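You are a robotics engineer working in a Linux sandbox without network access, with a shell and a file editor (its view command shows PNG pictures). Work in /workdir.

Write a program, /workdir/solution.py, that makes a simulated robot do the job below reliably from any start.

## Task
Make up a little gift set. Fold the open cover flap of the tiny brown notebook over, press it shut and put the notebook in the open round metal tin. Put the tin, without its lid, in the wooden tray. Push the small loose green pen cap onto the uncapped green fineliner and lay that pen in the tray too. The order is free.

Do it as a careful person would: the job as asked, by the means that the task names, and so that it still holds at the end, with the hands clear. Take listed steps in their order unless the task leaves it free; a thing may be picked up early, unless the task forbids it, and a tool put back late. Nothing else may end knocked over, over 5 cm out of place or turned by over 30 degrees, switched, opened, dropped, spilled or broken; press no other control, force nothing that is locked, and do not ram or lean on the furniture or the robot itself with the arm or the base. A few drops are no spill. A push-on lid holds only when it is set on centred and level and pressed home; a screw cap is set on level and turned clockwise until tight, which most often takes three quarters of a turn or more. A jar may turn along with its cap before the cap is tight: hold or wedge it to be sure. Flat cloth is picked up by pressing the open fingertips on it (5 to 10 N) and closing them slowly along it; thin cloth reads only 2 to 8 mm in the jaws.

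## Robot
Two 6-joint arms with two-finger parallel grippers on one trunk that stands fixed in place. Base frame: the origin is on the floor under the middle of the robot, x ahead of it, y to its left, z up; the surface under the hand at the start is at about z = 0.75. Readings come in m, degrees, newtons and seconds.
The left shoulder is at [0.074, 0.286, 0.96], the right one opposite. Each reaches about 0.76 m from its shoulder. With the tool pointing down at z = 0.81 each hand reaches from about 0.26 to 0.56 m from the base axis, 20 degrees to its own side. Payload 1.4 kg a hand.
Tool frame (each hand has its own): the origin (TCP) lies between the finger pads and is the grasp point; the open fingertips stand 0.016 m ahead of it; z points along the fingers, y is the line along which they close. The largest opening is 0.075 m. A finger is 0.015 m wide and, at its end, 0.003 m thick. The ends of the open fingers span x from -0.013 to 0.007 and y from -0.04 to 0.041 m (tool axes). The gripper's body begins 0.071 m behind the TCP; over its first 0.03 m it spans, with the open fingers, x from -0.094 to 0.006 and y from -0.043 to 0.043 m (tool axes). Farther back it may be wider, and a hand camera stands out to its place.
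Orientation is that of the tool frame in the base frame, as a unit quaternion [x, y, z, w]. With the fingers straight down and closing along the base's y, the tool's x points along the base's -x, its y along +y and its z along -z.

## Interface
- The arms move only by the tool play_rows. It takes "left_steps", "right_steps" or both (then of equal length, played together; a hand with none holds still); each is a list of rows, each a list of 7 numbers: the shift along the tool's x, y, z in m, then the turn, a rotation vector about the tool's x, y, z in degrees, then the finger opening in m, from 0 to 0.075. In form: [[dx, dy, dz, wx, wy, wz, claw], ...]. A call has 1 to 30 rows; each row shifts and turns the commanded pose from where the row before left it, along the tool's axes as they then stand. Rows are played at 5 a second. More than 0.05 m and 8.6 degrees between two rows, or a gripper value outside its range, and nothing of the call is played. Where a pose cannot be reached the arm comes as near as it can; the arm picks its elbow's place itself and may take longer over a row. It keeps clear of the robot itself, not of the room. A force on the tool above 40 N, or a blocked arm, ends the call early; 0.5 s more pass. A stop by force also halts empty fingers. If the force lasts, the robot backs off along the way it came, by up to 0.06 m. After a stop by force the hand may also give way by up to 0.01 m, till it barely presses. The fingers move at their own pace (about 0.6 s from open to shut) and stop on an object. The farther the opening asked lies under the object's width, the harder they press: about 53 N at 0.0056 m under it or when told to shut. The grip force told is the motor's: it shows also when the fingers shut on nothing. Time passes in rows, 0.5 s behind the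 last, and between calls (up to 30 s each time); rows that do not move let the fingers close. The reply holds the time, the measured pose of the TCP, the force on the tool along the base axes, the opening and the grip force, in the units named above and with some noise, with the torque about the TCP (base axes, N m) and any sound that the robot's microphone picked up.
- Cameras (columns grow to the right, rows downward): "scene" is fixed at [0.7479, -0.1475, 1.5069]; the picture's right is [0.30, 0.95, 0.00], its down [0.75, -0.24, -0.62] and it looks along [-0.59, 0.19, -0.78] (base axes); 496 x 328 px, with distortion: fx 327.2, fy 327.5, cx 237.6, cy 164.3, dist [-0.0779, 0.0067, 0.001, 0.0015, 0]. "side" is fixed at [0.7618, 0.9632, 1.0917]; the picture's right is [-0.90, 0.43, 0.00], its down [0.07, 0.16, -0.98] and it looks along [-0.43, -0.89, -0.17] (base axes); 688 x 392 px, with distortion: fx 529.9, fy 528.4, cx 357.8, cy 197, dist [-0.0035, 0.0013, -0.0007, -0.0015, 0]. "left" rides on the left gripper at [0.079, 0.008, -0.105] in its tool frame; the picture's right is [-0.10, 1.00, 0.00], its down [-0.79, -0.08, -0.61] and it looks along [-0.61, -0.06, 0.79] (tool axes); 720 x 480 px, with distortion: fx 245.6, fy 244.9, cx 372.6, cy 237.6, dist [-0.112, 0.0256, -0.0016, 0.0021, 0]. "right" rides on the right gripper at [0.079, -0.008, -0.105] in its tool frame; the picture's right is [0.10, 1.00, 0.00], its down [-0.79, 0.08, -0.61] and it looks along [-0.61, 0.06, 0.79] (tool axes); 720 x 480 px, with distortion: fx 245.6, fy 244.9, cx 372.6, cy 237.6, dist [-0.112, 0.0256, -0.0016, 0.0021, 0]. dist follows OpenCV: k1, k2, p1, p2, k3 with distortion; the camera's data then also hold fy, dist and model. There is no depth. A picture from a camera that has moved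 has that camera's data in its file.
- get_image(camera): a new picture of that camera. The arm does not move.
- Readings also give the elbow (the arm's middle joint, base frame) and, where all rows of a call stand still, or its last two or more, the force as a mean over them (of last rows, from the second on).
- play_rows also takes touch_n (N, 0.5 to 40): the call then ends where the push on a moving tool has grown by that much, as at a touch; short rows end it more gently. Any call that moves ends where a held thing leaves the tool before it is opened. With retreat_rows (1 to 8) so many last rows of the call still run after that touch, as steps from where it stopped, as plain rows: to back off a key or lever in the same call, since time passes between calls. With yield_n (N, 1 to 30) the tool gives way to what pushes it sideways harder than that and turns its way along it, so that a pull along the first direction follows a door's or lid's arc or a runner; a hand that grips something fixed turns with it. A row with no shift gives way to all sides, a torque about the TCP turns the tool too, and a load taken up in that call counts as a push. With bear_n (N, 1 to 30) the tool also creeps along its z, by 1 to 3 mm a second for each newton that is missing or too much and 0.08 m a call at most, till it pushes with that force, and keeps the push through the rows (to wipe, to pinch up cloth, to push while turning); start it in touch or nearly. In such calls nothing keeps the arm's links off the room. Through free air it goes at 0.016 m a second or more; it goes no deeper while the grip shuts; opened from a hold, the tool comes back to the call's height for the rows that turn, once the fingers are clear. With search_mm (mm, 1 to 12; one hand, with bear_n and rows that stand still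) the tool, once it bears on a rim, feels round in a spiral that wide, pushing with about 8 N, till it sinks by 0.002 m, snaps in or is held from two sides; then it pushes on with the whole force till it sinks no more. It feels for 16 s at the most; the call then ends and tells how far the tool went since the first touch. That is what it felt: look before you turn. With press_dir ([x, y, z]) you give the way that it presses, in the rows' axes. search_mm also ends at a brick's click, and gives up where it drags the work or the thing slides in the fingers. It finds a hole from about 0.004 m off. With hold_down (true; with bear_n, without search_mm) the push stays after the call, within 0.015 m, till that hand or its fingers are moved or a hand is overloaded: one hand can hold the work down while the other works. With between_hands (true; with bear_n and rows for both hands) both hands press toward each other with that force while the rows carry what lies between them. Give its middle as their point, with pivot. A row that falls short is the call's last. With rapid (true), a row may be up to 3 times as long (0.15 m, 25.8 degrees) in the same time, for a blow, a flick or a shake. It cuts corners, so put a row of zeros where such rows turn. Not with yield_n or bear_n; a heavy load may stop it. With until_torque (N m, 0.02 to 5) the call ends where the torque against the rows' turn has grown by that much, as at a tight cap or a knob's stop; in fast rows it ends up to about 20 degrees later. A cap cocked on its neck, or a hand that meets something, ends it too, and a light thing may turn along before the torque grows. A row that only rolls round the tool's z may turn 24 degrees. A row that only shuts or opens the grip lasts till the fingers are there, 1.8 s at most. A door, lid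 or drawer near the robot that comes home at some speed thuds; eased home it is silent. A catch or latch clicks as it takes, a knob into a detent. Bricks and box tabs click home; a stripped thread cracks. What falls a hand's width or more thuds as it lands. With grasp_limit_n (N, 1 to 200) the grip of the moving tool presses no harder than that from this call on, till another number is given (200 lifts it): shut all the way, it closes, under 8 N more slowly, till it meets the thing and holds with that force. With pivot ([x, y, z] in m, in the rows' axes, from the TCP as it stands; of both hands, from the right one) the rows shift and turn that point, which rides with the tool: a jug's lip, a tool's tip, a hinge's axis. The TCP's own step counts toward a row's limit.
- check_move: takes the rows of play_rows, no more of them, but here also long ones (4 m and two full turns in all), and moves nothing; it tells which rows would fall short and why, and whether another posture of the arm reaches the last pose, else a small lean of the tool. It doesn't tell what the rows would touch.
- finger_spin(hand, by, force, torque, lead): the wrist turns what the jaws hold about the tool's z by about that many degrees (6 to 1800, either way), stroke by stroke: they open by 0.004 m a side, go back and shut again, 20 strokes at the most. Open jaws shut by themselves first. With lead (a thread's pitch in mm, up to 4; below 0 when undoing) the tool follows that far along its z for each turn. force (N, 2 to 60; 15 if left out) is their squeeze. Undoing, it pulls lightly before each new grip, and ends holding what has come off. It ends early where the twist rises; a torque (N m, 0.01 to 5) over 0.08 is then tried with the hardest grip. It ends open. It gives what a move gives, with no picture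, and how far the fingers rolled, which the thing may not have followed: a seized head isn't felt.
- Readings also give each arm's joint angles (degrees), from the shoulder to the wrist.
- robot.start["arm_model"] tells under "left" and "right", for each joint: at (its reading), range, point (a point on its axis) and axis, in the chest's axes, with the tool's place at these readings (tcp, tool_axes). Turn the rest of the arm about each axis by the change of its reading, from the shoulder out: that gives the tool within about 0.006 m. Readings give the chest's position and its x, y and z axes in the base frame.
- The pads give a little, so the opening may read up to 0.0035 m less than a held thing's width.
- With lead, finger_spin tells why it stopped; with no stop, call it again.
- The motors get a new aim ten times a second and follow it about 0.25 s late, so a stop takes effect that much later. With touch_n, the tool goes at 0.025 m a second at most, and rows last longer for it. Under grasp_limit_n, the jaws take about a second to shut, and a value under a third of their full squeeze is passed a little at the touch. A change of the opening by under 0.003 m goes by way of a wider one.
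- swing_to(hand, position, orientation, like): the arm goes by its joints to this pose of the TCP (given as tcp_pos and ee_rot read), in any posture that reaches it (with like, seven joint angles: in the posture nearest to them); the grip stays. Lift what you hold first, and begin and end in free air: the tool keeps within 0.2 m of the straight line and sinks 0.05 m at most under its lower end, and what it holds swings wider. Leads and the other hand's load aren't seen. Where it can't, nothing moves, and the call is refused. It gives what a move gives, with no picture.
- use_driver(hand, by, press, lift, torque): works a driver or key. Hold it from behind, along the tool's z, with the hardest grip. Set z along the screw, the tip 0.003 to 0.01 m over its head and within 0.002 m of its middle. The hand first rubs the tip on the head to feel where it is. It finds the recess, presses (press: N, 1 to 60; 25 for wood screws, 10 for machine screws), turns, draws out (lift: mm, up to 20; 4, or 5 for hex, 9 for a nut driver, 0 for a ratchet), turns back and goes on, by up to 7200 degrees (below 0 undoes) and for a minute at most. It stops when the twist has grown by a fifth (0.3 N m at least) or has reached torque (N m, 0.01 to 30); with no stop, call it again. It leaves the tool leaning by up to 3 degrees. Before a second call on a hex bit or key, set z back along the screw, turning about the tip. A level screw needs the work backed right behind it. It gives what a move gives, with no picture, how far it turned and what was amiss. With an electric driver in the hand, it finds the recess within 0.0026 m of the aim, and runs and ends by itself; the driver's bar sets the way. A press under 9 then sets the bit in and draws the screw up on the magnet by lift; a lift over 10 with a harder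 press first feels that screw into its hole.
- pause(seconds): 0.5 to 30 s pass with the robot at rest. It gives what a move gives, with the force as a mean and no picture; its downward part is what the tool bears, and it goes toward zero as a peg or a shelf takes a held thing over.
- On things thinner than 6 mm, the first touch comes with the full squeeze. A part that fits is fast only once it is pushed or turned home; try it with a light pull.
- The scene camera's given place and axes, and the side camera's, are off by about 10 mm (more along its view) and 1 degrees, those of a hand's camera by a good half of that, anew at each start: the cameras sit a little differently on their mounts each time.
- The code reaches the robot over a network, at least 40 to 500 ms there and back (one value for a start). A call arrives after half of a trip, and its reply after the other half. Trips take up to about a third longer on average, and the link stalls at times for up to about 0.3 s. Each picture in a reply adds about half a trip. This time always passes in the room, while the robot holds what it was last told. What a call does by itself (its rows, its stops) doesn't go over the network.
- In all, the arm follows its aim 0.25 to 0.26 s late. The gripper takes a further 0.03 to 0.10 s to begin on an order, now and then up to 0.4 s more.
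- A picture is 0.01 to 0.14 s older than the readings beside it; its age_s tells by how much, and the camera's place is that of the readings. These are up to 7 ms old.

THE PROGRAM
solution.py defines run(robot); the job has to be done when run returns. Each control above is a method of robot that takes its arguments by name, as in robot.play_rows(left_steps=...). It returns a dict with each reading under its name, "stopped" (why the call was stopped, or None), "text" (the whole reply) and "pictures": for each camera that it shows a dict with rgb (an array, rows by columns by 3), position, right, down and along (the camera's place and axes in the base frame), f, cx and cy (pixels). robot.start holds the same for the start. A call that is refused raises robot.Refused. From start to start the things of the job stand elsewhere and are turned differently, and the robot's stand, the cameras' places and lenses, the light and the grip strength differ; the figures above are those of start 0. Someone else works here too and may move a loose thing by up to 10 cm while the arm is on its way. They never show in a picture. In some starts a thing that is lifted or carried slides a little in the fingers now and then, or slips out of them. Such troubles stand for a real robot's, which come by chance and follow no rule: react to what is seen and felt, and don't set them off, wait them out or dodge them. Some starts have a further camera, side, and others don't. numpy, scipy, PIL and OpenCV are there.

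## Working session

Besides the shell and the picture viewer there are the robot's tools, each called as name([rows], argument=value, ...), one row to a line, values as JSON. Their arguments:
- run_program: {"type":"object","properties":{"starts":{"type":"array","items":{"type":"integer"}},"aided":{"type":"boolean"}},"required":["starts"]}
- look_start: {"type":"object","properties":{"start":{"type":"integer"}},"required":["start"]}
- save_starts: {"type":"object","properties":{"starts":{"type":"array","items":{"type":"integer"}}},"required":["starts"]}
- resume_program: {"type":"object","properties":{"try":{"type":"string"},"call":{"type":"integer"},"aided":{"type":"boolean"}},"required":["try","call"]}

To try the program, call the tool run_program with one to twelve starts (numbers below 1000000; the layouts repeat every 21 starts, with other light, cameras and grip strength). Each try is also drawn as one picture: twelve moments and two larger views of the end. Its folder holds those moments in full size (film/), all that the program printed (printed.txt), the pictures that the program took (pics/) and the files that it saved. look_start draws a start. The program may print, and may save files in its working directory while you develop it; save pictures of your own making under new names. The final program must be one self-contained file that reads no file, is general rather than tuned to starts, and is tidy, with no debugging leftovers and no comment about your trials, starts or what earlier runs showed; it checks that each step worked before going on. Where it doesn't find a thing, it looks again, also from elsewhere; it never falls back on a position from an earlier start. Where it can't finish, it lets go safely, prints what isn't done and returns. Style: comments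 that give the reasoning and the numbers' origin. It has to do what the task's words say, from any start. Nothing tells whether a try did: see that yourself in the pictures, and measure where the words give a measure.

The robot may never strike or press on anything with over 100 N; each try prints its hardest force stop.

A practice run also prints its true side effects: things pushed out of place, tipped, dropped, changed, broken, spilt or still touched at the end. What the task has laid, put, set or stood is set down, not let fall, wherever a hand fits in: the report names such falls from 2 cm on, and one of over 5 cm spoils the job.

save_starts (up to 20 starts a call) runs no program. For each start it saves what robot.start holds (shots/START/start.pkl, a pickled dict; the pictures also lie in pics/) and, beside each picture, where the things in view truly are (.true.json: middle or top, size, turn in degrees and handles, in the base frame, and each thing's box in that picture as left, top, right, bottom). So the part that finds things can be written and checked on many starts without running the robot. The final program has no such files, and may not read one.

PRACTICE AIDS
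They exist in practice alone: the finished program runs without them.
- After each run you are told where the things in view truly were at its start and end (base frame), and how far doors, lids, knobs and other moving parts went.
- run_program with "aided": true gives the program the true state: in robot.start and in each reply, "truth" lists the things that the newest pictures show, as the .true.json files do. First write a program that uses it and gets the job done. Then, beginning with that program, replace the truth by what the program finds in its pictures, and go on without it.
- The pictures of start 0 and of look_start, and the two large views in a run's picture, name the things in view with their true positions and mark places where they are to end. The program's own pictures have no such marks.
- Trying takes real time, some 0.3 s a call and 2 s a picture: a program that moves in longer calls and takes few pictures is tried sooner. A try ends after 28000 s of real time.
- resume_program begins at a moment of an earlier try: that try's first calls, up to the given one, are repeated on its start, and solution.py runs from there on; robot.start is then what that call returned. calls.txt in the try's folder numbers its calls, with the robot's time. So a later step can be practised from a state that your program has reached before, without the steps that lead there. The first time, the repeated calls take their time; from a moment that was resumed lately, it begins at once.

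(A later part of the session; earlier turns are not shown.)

run_program(starts=[41,42,43,44,45,46])

```text
start 41: the program ran to its end; ended at 485 s after 283 calls; force stops 0; side effects: none; picture: runs/035_start41/film.png
truly, at the start (base frame, m): tiny notebook cover middle [0.42, -0.163, 0.764], turned to 131.4 degrees (shut 0.0, open 180.0); tiny notebook middle [0.42, -0.134, 0.753], turned -90.0 degrees; round tin middle [0.458, -0.01, 0.764], turned 94.0 degrees; wooden display tray middle [0.539, 0.137, 0.759], turned 155.0 degrees; fineliner pen middle [0.319, 0.08, 0.755], turned -90.0 degrees; eighth tiny notebook leaf middle [0.42, -0.134, 0.756], turned to 0.0 degrees (shut 0.0, open 180.0); pen cap middle [0.391, 0.141, 0.756], turned -45.0 degrees; tiny notebook charm middle [0.451, -0.156, 0.755], turned to 0.0 degrees (shut -70.0, open 70.0); pen cap middle [0.625, -0.256, 0.756], turned -123.0 degrees; pen cap middle [0.628, -0.275, 0.756], turned -134.0 degrees; fineliner pen middle [0.634, -0.297, 0.755], turned 45.0 degrees; pen cap middle [0.633, -0.316, 0.756], turned -150.0 degrees; art brush middle [0.68, 0.15, 0.755], turned -90.0 degrees; twelfth tiny sketchbook leaf middle [0.605, -0.387, 0.759], turned to 6.8 degrees (shut 0.0, open 180.0); tiny sketchbook middle [0.605, -0.386, 0.753], turned -89.0 degrees
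truly, at the end (base frame, m): tiny notebook cover middle [0.489, 0.176, 0.768], turned to -0.0 degrees (shut 0.0, open 180.0); tiny notebook middle [0.49, 0.175, 0.764], turned -110.0 degrees; round tin middle [0.494, 0.172, 0.768], turned -48.0 degrees; wooden display tray middle [0.537, 0.14, 0.759], turned 154.0 degrees; fineliner pen middle [0.542, 0.112, 0.76], turned -104.0 degrees; eighth tiny notebook leaf middle [0.489, 0.175, 0.767], turned to -0.0 degrees (shut 0.0, open 180.0); thirteenth tiny sketchbook leaf middle [0.605, -0.41, 0.769], turned to 111.0 degrees (shut 0.0, open 180.0); tiny sketchbook cover middle [0.605, -0.415, 0.766], turned to 126.2 degrees (shut 0.0, open 180.0); twelfth tiny sketchbook leaf middle [0.605, -0.387, 0.759], turned to 6.8 degrees (shut 0.0, open 180.0); eleventh tiny sketchbook leaf middle [0.604, -0.387, 0.758], turned to 4.7 degrees (shut 0.0, open 180.0); tenth tiny sketchbook leaf middle [0.605, -0.387, 0.757], turned to 3.2 degrees (shut 0.0, open 180.0); tiny notebook charm middle [0.509, 0.146, 0.764], turned to -55.0 degrees (shut -70.0, open 70.0); ninth tiny sketchbook leaf middle [0.605, -0.387, 0.757], turned to 2.2 degrees (shut 0.0, open 180.0); eighth tiny sketchbook leaf middle [0.604, -0.387, 0.756], turned to 1.2 degrees (shut 0.0, open 180.0); pen cap middle [0.487, 0.127, 0.76], turned -103.0 degrees; tiny sketchbook middle [0.605, -0.386, 0.753], turned -89.0 degrees
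truly, parts that move: tiny notebook cover turns from 0 (shut) to 180 (open) degrees: 131.4 at the start, -0 to 131.4 on the way, -0 at the end; eighth tiny notebook leaf turns from 0 (shut) to 180 (open) degrees: 0 at the start, 0 to 0 on the way, -0 at the end; tiny notebook charm turns from -70 (shut) to 70 (open) degrees: 0 at the start, -70 to 1.1 on the way, -55 at the end; twelfth tiny sketchbook leaf turns from 0 (shut) to 180 (open) degrees: 6.8 at the start, 6.8 to 6.8 on the way, 6.8 at the end; thirteenth tiny sketchbook leaf turns from 0 (shut) to 180 (open) degrees: 111 at the start, 111 to 111 on the way, 111 at the end; tiny sketchbook cover turns from 0 (shut) to 180 (open) degrees: 126.2 at the start, 126.2 to 126.2 on the way, 126.2 at the end; eleventh tiny sketchbook leaf turns from 0 (shut) to 180 (open) degrees: 4.7 at the start, 4.7 to 4.7 on the way, 4.7 at the end; tenth tiny sketchbook leaf turns from 0 (shut) to 180 (open) degrees: 3.2 at the start, 3.2 to 3.2 on the way, 3.2 at the end
Done: the shut notebook in the tin, in the tray.
Done: the capped pen in the tray.

start 42: the program ran to its end; ended at 532 s after 375 calls; force stops 0; side effects: none; picture: runs/035_start42/film.png
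truly, at the start (base frame, m): tiny notebook cover middle [0.32, -0.163, 0.764], turned to 131.4 degrees (shut 0.0, open 180.0); tiny notebook middle [0.32, -0.134, 0.753], turned -90.0 degrees; round tin middle [0.214, -0.083, 0.764], turned -163.0 degrees; wooden display tray middle [0.486, 0.073, 0.759], turned 86.0 degrees; fineliner pen middle [0.219, 0.08, 0.755], turned -90.0 degrees; pen cap middle [0.291, 0.141, 0.756], turned -45.0 degrees; eighth tiny notebook leaf middle [0.32, -0.134, 0.756], turned to 0.0 degrees (shut 0.0, open 180.0); tiny notebook charm middle [0.351, -0.156, 0.755], turned to 0.0 degrees (shut -70.0, open 70.0); pen cap middle [0.525, -0.256, 0.756], turned -123.0 degrees; pen cap middle [0.528, -0.275, 0.756], turned -134.0 degrees; fineliner pen middle [0.534, -0.297, 0.755], turned 45.0 degrees; pen cap middle [0.533, -0.316, 0.756], turned -150.0 degrees; art brush middle [0.58, 0.15, 0.755], turned -90.0 degrees; twelfth tiny sketchbook leaf middle [0.505, -0.387, 0.759], turned to 6.8 degrees (shut 0.0, open 180.0); tiny sketchbook middle [0.505, -0.386, 0.753], turned -89.0 degrees; fineliner pen middle [0.572, -0.287, 0.755], turned -123.0 degrees
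truly, at the end (base frame, m): tiny notebook cover middle [0.507, 0.128, 0.768], turned to -0.0 degrees (shut 0.0, open 180.0); tiny notebook middle [0.506, 0.129, 0.764], turned 114.0 degrees; round tin middle [0.501, 0.131, 0.768], turned 147.0 degrees; wooden display tray middle [0.487, 0.077, 0.759], turned 86.0 degrees; fineliner pen middle [0.489, 0.057, 0.76], turned -152.0 degrees; thirteenth tiny sketchbook leaf middle [0.505, -0.41, 0.769], turned to 111.0 degrees (shut 0.0, open 180.0); fourteenth tiny sketchbook leaf middle [0.505, -0.412, 0.768], turned to 114.0 degrees (shut 0.0, open 180.0); tiny sketchbook cover middle [0.505, -0.415, 0.766], turned to 126.2 degrees (shut 0.0, open 180.0); twelfth tiny sketchbook leaf middle [0.505, -0.387, 0.759], turned to 6.8 degrees (shut 0.0, open 180.0); eleventh tiny sketchbook leaf middle [0.504, -0.387, 0.758], turned to 4.7 degrees (shut 0.0, open 180.0); tenth tiny sketchbook leaf middle [0.505, -0.387, 0.757], turned to 3.2 degrees (shut 0.0, open 180.0); ninth tiny sketchbook leaf middle [0.505, -0.387, 0.757], turned to 2.2 degrees (shut 0.0, open 180.0); eighth tiny sketchbook leaf middle [0.504, -0.387, 0.756], turned to 1.2 degrees (shut 0.0, open 180.0); seventh tiny sketchbook leaf middle [0.505, -0.387, 0.755], turned to 0.7 degrees (shut 0.0, open 180.0); sixth tiny sketchbook leaf middle [0.504, -0.386, 0.755], turned to 0.2 degrees (shut 0.0, open 180.0); fifth tiny sketchbook leaf middle [0.504, -0.387, 0.754], turned to -0.0 degrees (shut 0.0, open 180.0)
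truly, parts that move: tiny notebook cover turns from 0 (shut) to 180 (open) degrees: 131.4 at the start, -0 to 131.4 on the way, -0 at the end; eighth tiny notebook leaf turns from 0 (shut) to 180 (open) degrees: 0 at the start, 0 to 0 on the way, -0 at the end; tiny notebook charm turns from -70 (shut) to 70 (open) degrees: 0 at the start, -70 to 1.1 on the way, -44.4 at the end; twelfth tiny sketchbook leaf turns from 0 (shut) to 180 (open) degrees: 6.8 at the start, 6.8 to 6.8 on the way, 6.8 at the end; thirteenth tiny sketchbook leaf turns from 0 (shut) to 180 (open) degrees: 111 at the start, 111 to 111 on the way, 111 at the end; tiny sketchbook cover turns from 0 (shut) to 180 (open) degrees: 126.2 at the start, 126.2 to 126.2 on the way, 126.2 at the end; coral pen button slides from 0 (shut) to 6 (open) mm: -0 at the start, -0 to -0 on the way, -0 at the end; seventh tiny notebook leaf turns from 0 (shut) to 180 (open) degrees: 0 at the start, 0 to 0 on the way, 0 at the end
Done: the shut notebook in the tin, in the tray.
Done: the capped pen in the tray.

start 43: the program ran to its end; ended at 424 s after 301 calls; force stops 0; side effects: none; picture: runs/035_start43/film.png
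truly, at the start (base frame, m): tiny notebook cover middle [0.37, -0.163, 0.764], turned to 131.4 degrees (shut 0.0, open 180.0); tiny notebook middle [0.37, -0.134, 0.753], turned -90.0 degrees; round tin middle [0.293, -0.035, 0.764], turned -34.0 degrees; wooden display tray middle [0.534, 0.061, 0.759], turned -87.0 degrees; fineliner pen middle [0.269, 0.08, 0.755], turned -90.0 degrees; pen cap middle [0.341, 0.141, 0.756], turned -45.0 degrees; eighth tiny notebook leaf middle [0.37, -0.134, 0.756], turned to 0.0 degrees (shut 0.0, open 180.0); tiny notebook charm middle [0.401, -0.156, 0.755], turned to 0.0 degrees (shut -70.0, open 70.0); art brush middle [0.63, 0.15, 0.755], turned -90.0 degrees; pen cap middle [0.575, -0.256, 0.756], turned -123.0 degrees; pen cap middle [0.578, -0.275, 0.756], turned -134.0 degrees; fineliner pen middle [0.584, -0.297, 0.755], turned 45.0 degrees; pen cap middle [0.583, -0.316, 0.756], turned -150.0 degrees; twelfth tiny sketchbook leaf middle [0.555, -0.387, 0.759], turned to 6.8 degrees (shut 0.0, open 180.0); eleventh tiny sketchbook leaf middle [0.554, -0.387, 0.758], turned to 4.7 degrees (shut 0.0, open 180.0); tenth tiny sketchbook leaf middle [0.555, -0.387, 0.757], turned to 3.2 degrees (shut 0.0, open 180.0)
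truly, at the end (base frame, m): tiny notebook cover middle [0.548, 0.113, 0.768], turned to -0.0 degrees (shut 0.0, open 180.0); tiny notebook middle [0.547, 0.114, 0.764], turned 110.0 degrees; round tin middle [0.544, 0.118, 0.768], turned 103.0 degrees; wooden display tray middle [0.537, 0.062, 0.759], turned -87.0 degrees; fineliner pen middle [0.541, 0.043, 0.76], turned -144.0 degrees; thirteenth tiny sketchbook leaf middle [0.555, -0.41, 0.769], turned to 111.0 degrees (shut 0.0, open 180.0); tiny sketchbook cover middle [0.555, -0.415, 0.766], turned to 126.2 degrees (shut 0.0, open 180.0); twelfth tiny sketchbook leaf middle [0.555, -0.387, 0.759], turned to 6.8 degrees (shut 0.0, open 180.0); eleventh tiny sketchbook leaf middle [0.554, -0.387, 0.758], turned to 4.7 degrees (shut 0.0, open 180.0); tenth tiny sketchbook leaf middle [0.555, -0.387, 0.757], turned to 3.2 degrees (shut 0.0, open 180.0); tiny sketchbook middle [0.555, -0.386, 0.753], turned -89.0 degrees; cobalt gel pen middle [0.579, -0.457, 0.757], turned 151.0 degrees; tiny sketchbook charm middle [0.585, -0.408, 0.755], turned to 0.0 degrees (shut -70.0, open 70.0); pen cap middle [0.583, -0.316, 0.756], turned -150.0 degrees; gel pen middle [0.582, -0.495, 0.757], turned 138.0 degrees; fineliner pen middle [0.584, -0.297, 0.755], turned 45.0 degrees
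truly, parts that move: tiny notebook cover turns from 0 (shut) to 180 (open) degrees: 131.4 at the start, -0 to 131.4 on the way, -0 at the end; eighth tiny notebook leaf turns from 0 (shut) to 180 (open) degrees: 0 at the start, 0 to 0 on the way, -0 at the end; tiny notebook charm turns from -70 (shut) to 70 (open) degrees: 0 at the start, -70 to 1 on the way, -53.8 at the end; twelfth tiny sketchbook leaf turns from 0 (shut) to 180 (open) degrees: 6.8 at the start, 6.8 to 6.8 on the way, 6.8 at the end; eleventh tiny sketchbook leaf turns from 0 (shut) to 180 (open) degrees: 4.7 at the start, 4.7 to 4.7 on the way, 4.7 at the end; tenth tiny sketchbook leaf turns from 0 (shut) to 180 (open) degrees: 3.2 at the start, 3.2 to 3.2 on the way, 3.2 at the end; thirteenth tiny sketchbook leaf turns from 0 (shut) to 180 (open) degrees: 111 at the start, 111 to 111 on the way, 111 at the end; tiny sketchbook cover turns from 0 (shut) to 180 (open) degrees: 126.2 at the start, 126.2 to 126.2 on the way, 126.2 at the end
Done: the shut notebook in the tin, in the tray.
Done: the capped pen in the tray.

start 44: the program ran to its end; ended at 397 s after 312 calls; force stops 0; side effects: none; picture: runs/035_start44/film.png
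truly, at the start (base frame, m): tiny notebook cover middle [0.37, -0.263, 0.764], turned to 131.4 degrees (shut 0.0, open 180.0); tiny notebook middle [0.37, -0.234, 0.753], turned -90.0 degrees; round tin middle [0.334, -0.103, 0.764], turned -141.0 degrees; wooden display tray middle [0.504, -0.04, 0.759], turned -88.0 degrees; fineliner pen middle [0.269, -0.02, 0.755], turned -90.0 degrees; pen cap middle [0.341, 0.041, 0.756], turned -45.0 degrees; eighth tiny notebook leaf middle [0.37, -0.234, 0.756], turned to 0.0 degrees (shut 0.0, open 180.0); tiny notebook charm middle [0.401, -0.256, 0.755], turned to 0.0 degrees (shut -70.0, open 70.0); pen cap middle [0.575, -0.356, 0.756], turned -123.0 degrees; pen cap middle [0.578, -0.375, 0.756], turned -134.0 degrees; fineliner pen middle [0.584, -0.397, 0.755], turned 45.0 degrees; art brush middle [0.63, 0.05, 0.755], turned -90.0 degrees; pen cap middle [0.583, -0.416, 0.756], turned -150.0 degrees; twelfth tiny sketchbook leaf middle [0.555, -0.487, 0.759], turned to 6.8 degrees (shut 0.0, open 180.0); tiny sketchbook middle [0.555, -0.486, 0.753], turned -89.0 degrees; thirteenth tiny sketchbook leaf middle [0.555, -0.51, 0.769], turned to 111.0 degrees (shut 0.0, open 180.0)
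truly, at the end (base frame, m): tiny notebook cover middle [0.519, -0.089, 0.768], turned to -0.0 degrees (shut 0.0, open 180.0); tiny notebook middle [0.518, -0.09, 0.764], turned -157.0 degrees; round tin middle [0.517, -0.095, 0.768], turned 149.0 degrees; wooden display tray middle [0.504, -0.04, 0.759], turned -88.0 degrees; fineliner pen middle [0.503, -0.017, 0.76], turned -30.0 degrees; twelfth tiny sketchbook leaf middle [0.555, -0.487, 0.759], turned to 6.8 degrees (shut 0.0, open 180.0); eleventh tiny sketchbook leaf middle [0.554, -0.487, 0.758], turned to 4.7 degrees (shut 0.0, open 180.0); tenth tiny sketchbook leaf middle [0.555, -0.487, 0.757], turned to 3.2 degrees (shut 0.0, open 180.0); thirteenth tiny sketchbook leaf middle [0.555, -0.51, 0.769], turned to 111.0 degrees (shut 0.0, open 180.0); ninth tiny sketchbook leaf middle [0.555, -0.487, 0.757], turned to 2.2 degrees (shut 0.0, open 180.0); eighth tiny sketchbook leaf middle [0.554, -0.487, 0.756], turned to 1.2 degrees (shut 0.0, open 180.0); seventh tiny sketchbook leaf middle [0.555, -0.487, 0.755], turned to 0.7 degrees (shut 0.0, open 180.0); sixth tiny sketchbook leaf middle [0.554, -0.486, 0.755], turned to 0.2 degrees (shut 0.0, open 180.0); fifth tiny sketchbook leaf middle [0.554, -0.487, 0.754], turned to -0.0 degrees (shut 0.0, open 180.0); third tiny sketchbook leaf middle [0.554, -0.487, 0.753], turned to -0.0 degrees (shut 0.0, open 180.0); fourth tiny sketchbook leaf middle [0.555, -0.487, 0.754], turned to -0.0 degrees (shut 0.0, open 180.0)
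truly, parts that move: tiny notebook cover turns from 0 (shut) to 180 (open) degrees: 131.4 at the start, -0 to 131.4 on the way, -0 at the end; eighth tiny notebook leaf turns from 0 (shut) to 180 (open) degrees: 0 at the start, 0 to 0 on the way, -0 at the end; tiny notebook charm turns from -70 (shut) to 70 (open) degrees: 0 at the start, -70 to 1.6 on the way, -51.8 at the end; twelfth tiny sketchbook leaf turns from 0 (shut) to 180 (open) degrees: 6.8 at the start, 6.8 to 6.8 on the way, 6.8 at the end; thirteenth tiny sketchbook leaf turns from 0 (shut) to 180 (open) degrees: 111 at the start, 111 to 111 on the way, 111 at the end; tiny sketchbook cover turns from 0 (shut) to 180 (open) degrees: 126.2 at the start, 126.2 to 126.2 on the way, 126.2 at the end; fifth tiny notebook leaf turns from 0 (shut) to 180 (open) degrees: 0 at the start, 0 to 0 on the way, -0 at the end; eleventh tiny sketchbook leaf turns from 0 (shut) to 180 (open) degrees: 4.7 at the start, 4.7 to 4.7 on the way, 4.7 at the end
Done: the shut notebook in the tin, in the tray.
Done: the capped pen in the tray.

start 45: the program ran to its end; ended at 504 s after 333 calls; force stops 0; side effects: none; picture: runs/035_start45/film.png
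truly, at the start (base frame, m): tiny notebook cover middle [0.37, -0.113, 0.764], turned to 131.4 degrees (shut 0.0, open 180.0); tiny notebook middle [0.37, -0.084, 0.753], turned -90.0 degrees; round tin middle [0.263, 0.035, 0.764], turned 101.0 degrees; wooden display tray middle [0.515, 0.129, 0.759], turned 91.0 degrees; fineliner pen middle [0.269, 0.13, 0.755], turned -90.0 degrees; pen cap middle [0.341, 0.191, 0.756], turned -45.0 degrees; eighth tiny notebook leaf middle [0.37, -0.084, 0.756], turned to 0.0 degrees (shut 0.0, open 180.0); tiny notebook charm middle [0.401, -0.106, 0.755], turned to 0.0 degrees (shut -70.0, open 70.0); thirteenth tiny sketchbook leaf middle [0.555, -0.36, 0.769], turned to 111.0 degrees (shut 0.0, open 180.0); fourteenth tiny sketchbook leaf middle [0.555, -0.362, 0.768], turned to 114.0 degrees (shut 0.0, open 180.0); tiny sketchbook cover middle [0.555, -0.365, 0.766], turned to 126.2 degrees (shut 0.0, open 180.0); twelfth tiny sketchbook leaf middle [0.555, -0.337, 0.759], turned to 6.8 degrees (shut 0.0, open 180.0); eleventh tiny sketchbook leaf middle [0.554, -0.337, 0.758], turned to 4.7 degrees (shut 0.0, open 180.0); tiny sketchbook middle [0.555, -0.336, 0.753], turned -89.0 degrees; cobalt gel pen middle [0.579, -0.407, 0.757], turned 151.0 degrees; gel pen middle [0.582, -0.445, 0.757], turned 138.0 degrees
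truly, at the end (base frame, m): tiny notebook cover middle [0.528, 0.071, 0.768], turned to -0.0 degrees (shut 0.0, open 180.0); tiny notebook middle [0.528, 0.071, 0.764], turned 39.0 degrees; round tin middle [0.527, 0.077, 0.768], turned -40.0 degrees; wooden display tray middle [0.516, 0.128, 0.759], turned 91.0 degrees; fineliner pen middle [0.479, 0.138, 0.76], turned 177.0 degrees; thirteenth tiny sketchbook leaf middle [0.555, -0.36, 0.769], turned to 111.0 degrees (shut 0.0, open 180.0); fourteenth tiny sketchbook leaf middle [0.555, -0.362, 0.768], turned to 114.0 degrees (shut 0.0, open 180.0); tiny sketchbook cover middle [0.555, -0.365, 0.766], turned to 126.2 degrees (shut 0.0, open 180.0); twelfth tiny sketchbook leaf middle [0.555, -0.337, 0.759], turned to 6.8 degrees (shut 0.0, open 180.0); tiny sketchbook middle [0.555, -0.336, 0.753], turned -89.0 degrees; pen cap middle [0.483, 0.193, 0.761], turned 177.0 degrees; cobalt gel pen middle [0.579, -0.407, 0.757], turned 151.0 degrees; gel pen middle [0.582, -0.445, 0.757], turned 138.0 degrees; pen cap middle [0.583, -0.266, 0.756], turned -150.0 degrees; navy gel pen middle [0.611, -0.444, 0.756], turned -44.0 degrees; light gel pen middle [0.607, -0.47, 0.756], turned -47.0 degrees
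truly, parts that move: tiny notebook cover turns from 0 (shut) to 180 (open) degrees: 131.4 at the start, -0 to 131.4 on the way, -0 at the end; eighth tiny notebook leaf turns from 0 (shut) to 180 (open) degrees: 0 at the start, 0 to 0 on the way, -0 at the end; tiny notebook charm turns from -70 (shut) to 70 (open) degrees: 0 at the start, -70 to 1.1 on the way, -47 at the end; thirteenth tiny sketchbook leaf turns from 0 (shut) to 180 (open) degrees: 111 at the start, 111 to 111 on the way, 111 at the end; fourteenth tiny sketchbook leaf turns from 0 (shut) to 180 (open) degrees: 114 at the start, 114 to 114 on the way, 114 at the end; tiny sketchbook cover turns from 0 (shut) to 180 (open) degrees: 126.2 at the start, 126.2 to 126.2 on the way, 126.2 at the end; twelfth tiny sketchbook leaf turns from 0 (shut) to 180 (open) degrees: 6.8 at the start, 6.8 to 6.8 on the way, 6.8 at the end; eleventh tiny sketchbook leaf turns from 0 (shut) to 180 (open) degrees: 4.7 at the start, 4.7 to 4.7 on the way, 4.7 at the end
Done: the shut notebook in the tin, in the tray.
Done: the capped pen in the tray.

start 46: the program ran to its end; ended at 516 s after 357 calls; force stops 0; side effects: none; picture: runs/035_start46/film.png
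truly, at the start (base frame, m): tiny notebook cover middle [0.37, -0.163, 0.764], turned to 131.4 degrees (shut 0.0, open 180.0); tiny notebook middle [0.37, -0.134, 0.753], turned -90.0 degrees; round tin middle [0.253, -0.094, 0.764], turned 134.0 degrees; wooden display tray middle [0.521, 0.119, 0.759], turned -86.0 degrees; fineliner pen middle [0.269, 0.08, 0.755], turned -90.0 degrees; pen cap middle [0.341, 0.141, 0.756], turned -45.0 degrees; eighth tiny notebook leaf middle [0.37, -0.134, 0.756], turned to 0.0 degrees (shut 0.0, open 180.0); tiny notebook charm middle [0.401, -0.156, 0.755], turned to 0.0 degrees (shut -70.0, open 70.0); pen cap middle [0.575, -0.256, 0.756], turned -123.0 degrees; pen cap middle [0.578, -0.275, 0.756], turned -134.0 degrees; fineliner pen middle [0.584, -0.297, 0.755], turned 45.0 degrees; pen cap middle [0.583, -0.316, 0.756], turned -150.0 degrees; twelfth tiny sketchbook leaf middle [0.555, -0.387, 0.759], turned to 6.8 degrees (shut 0.0, open 180.0); tiny sketchbook middle [0.555, -0.386, 0.753], turned -89.0 degrees; thirteenth tiny sketchbook leaf middle [0.555, -0.41, 0.769], turned to 111.0 degrees (shut 0.0, open 180.0); tiny sketchbook cover middle [0.555, -0.415, 0.766], turned to 126.2 degrees (shut 0.0, open 180.0)
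truly, at the end (base frame, m): tiny notebook cover middle [0.534, 0.177, 0.768], turned to 0.0 degrees (shut 0.0, open 180.0); tiny notebook middle [0.534, 0.177, 0.764], turned 130.0 degrees; round tin middle [0.529, 0.177, 0.768], turned 22.0 degrees; wooden display tray middle [0.522, 0.121, 0.759], turned -86.0 degrees; fineliner pen middle [0.525, 0.098, 0.76], turned -144.0 degrees; thirteenth tiny sketchbook leaf middle [0.555, -0.41, 0.769], turned to 111.0 degrees (shut 0.0, open 180.0); fourteenth tiny sketchbook leaf middle [0.555, -0.412, 0.768], turned to 114.0 degrees (shut 0.0, open 180.0); tiny sketchbook cover middle [0.555, -0.415, 0.766], turned to 126.2 degrees (shut 0.0, open 180.0); twelfth tiny sketchbook leaf middle [0.555, -0.387, 0.759], turned to 6.8 degrees (shut 0.0, open 180.0); tiny sketchbook middle [0.555, -0.386, 0.753], turned -89.0 degrees; cobalt gel pen middle [0.579, -0.457, 0.757], turned 151.0 degrees; pen cap middle [0.583, -0.316, 0.756], turned -150.0 degrees; fineliner pen middle [0.584, -0.297, 0.755], turned 45.0 degrees; pen cap middle [0.578, -0.275, 0.756], turned -134.0 degrees; gel pen middle [0.582, -0.495, 0.757], turned 138.0 degrees; pen cap middle [0.575, -0.256, 0.756], turned -123.0 degrees
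truly, parts that move: tiny notebook cover turns from 0 (shut) to 180 (open) degrees: 131.4 at the start, -0 to 131.4 on the way, 0 at the end; eighth tiny notebook leaf turns from 0 (shut) to 180 (open) degrees: 0 at the start, 0 to 0 on the way, -0 at the end; tiny notebook charm turns from -70 (shut) to 70 (open) degrees: 0 at the start, -70 to 1.2 on the way, -51.1 at the end; twelfth tiny sketchbook leaf turns from 0 (shut) to 180 (open) degrees: 6.8 at the start, 6.8 to 6.8 on the way, 6.8 at the end; thirteenth tiny sketchbook leaf turns from 0 (shut) to 180 (open) degrees: 111 at the start, 111 to 111 on the way, 111 at the end; tiny sketchbook cover turns from 0 (shut) to 180 (open) degrees: 126.2 at the start, 126.2 to 126.2 on the way, 126.2 at the end; eleventh tiny sketchbook leaf turns from 0 (shut) to 180 (open) degrees: 4.7 at the start, 4.7 to 4.7 on the way, 4.7 at the end; tenth tiny sketchbook leaf turns from 0 (shut) to 180 (open) degrees: 3.2 at the start, 3.2 to 3.2 on the way, 3.2 at the end
Done: the shut notebook in the tin, in the tray.
Done: the capped pen in the tray.
```

View /workdir/runs/035_start42/film.png

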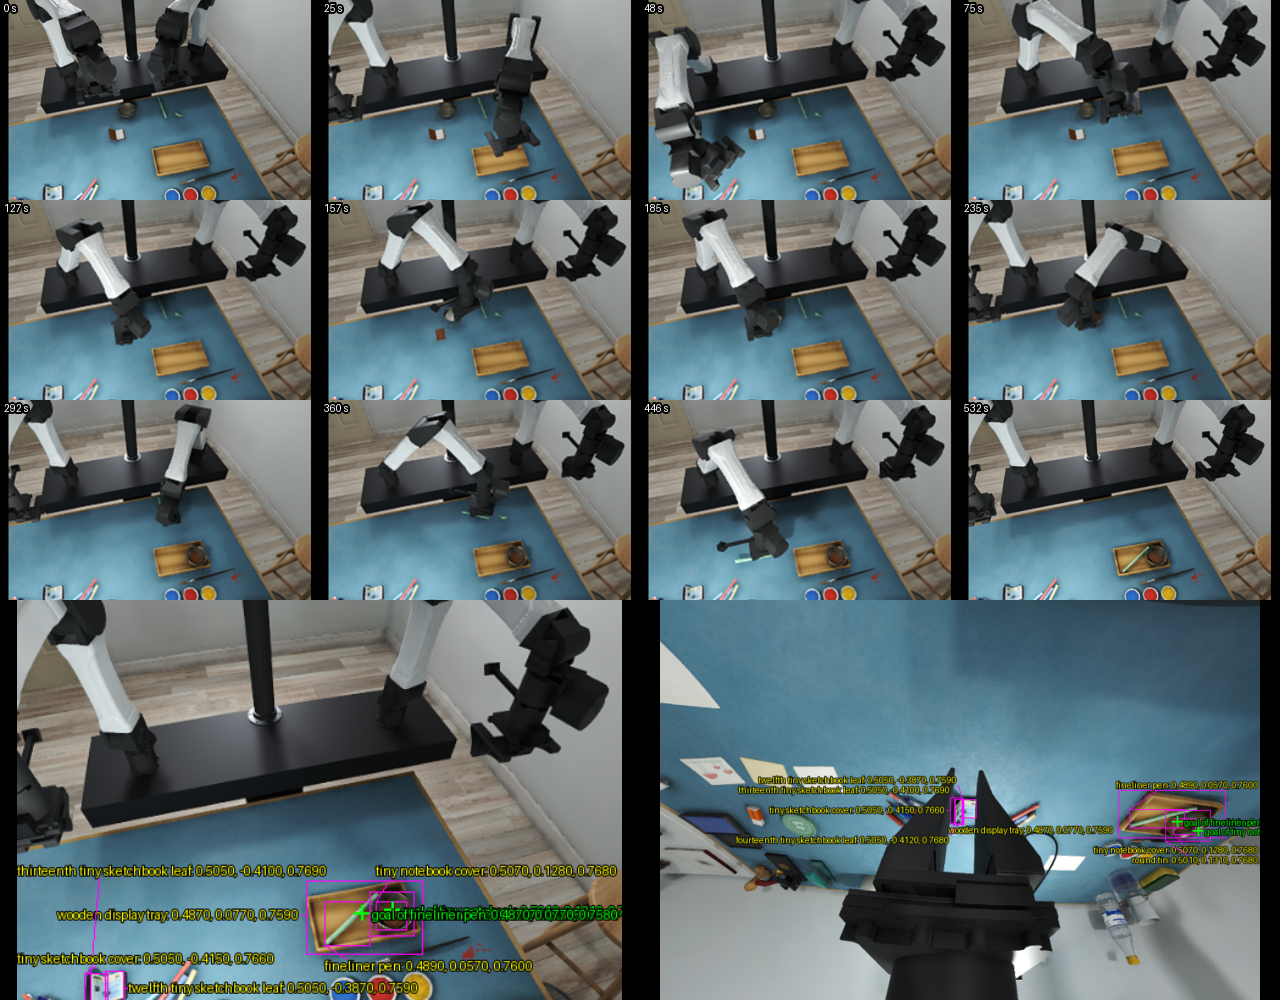

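```bash
cd /workdir && ls runs/035_start42/pics | tail -6 && cat > tools/last.py <<'EOF'
import sys,glob,cv2,numpy as np
ims=[]
for d in sorted(glob.glob(f'/workdir/runs/{int(sys.argv[1]):03d}_*')):
    p=sorted(f for f in glob.glob(d+'/pics/*.png') if 'left' in f or 'right' in f)[-int(sys.argv[2]) if len(sys.argv)>2 else -1]
    im=cv2.imread(p)[0:330,110:630]; im=cv2.resize(im,None,fx=1.25,fy=1.25,interpolation=cv2.INTER_CUBIC)
    im=np.clip(im*(110/np.median(im)),0,255).astype(np.uint8)
    cv2.putText(im,d.split('_')[-1]+' '+p.split('/')[-1],(4,18),0,0.6,(0,255,255),2); ims.append(im)
while len(ims)%2: ims.append(ims[0]*0)
cv2.imwrite('/workdir/v/a.png',np.vstack([np.hstack(ims[i:i+2]) for i in range(0,len(ims),2)]))
EOF
python tools/last.py 35
```

```text
412_left.json
412_left.png
414_left.json
414_left.png
416_left.json
416_left.png
```

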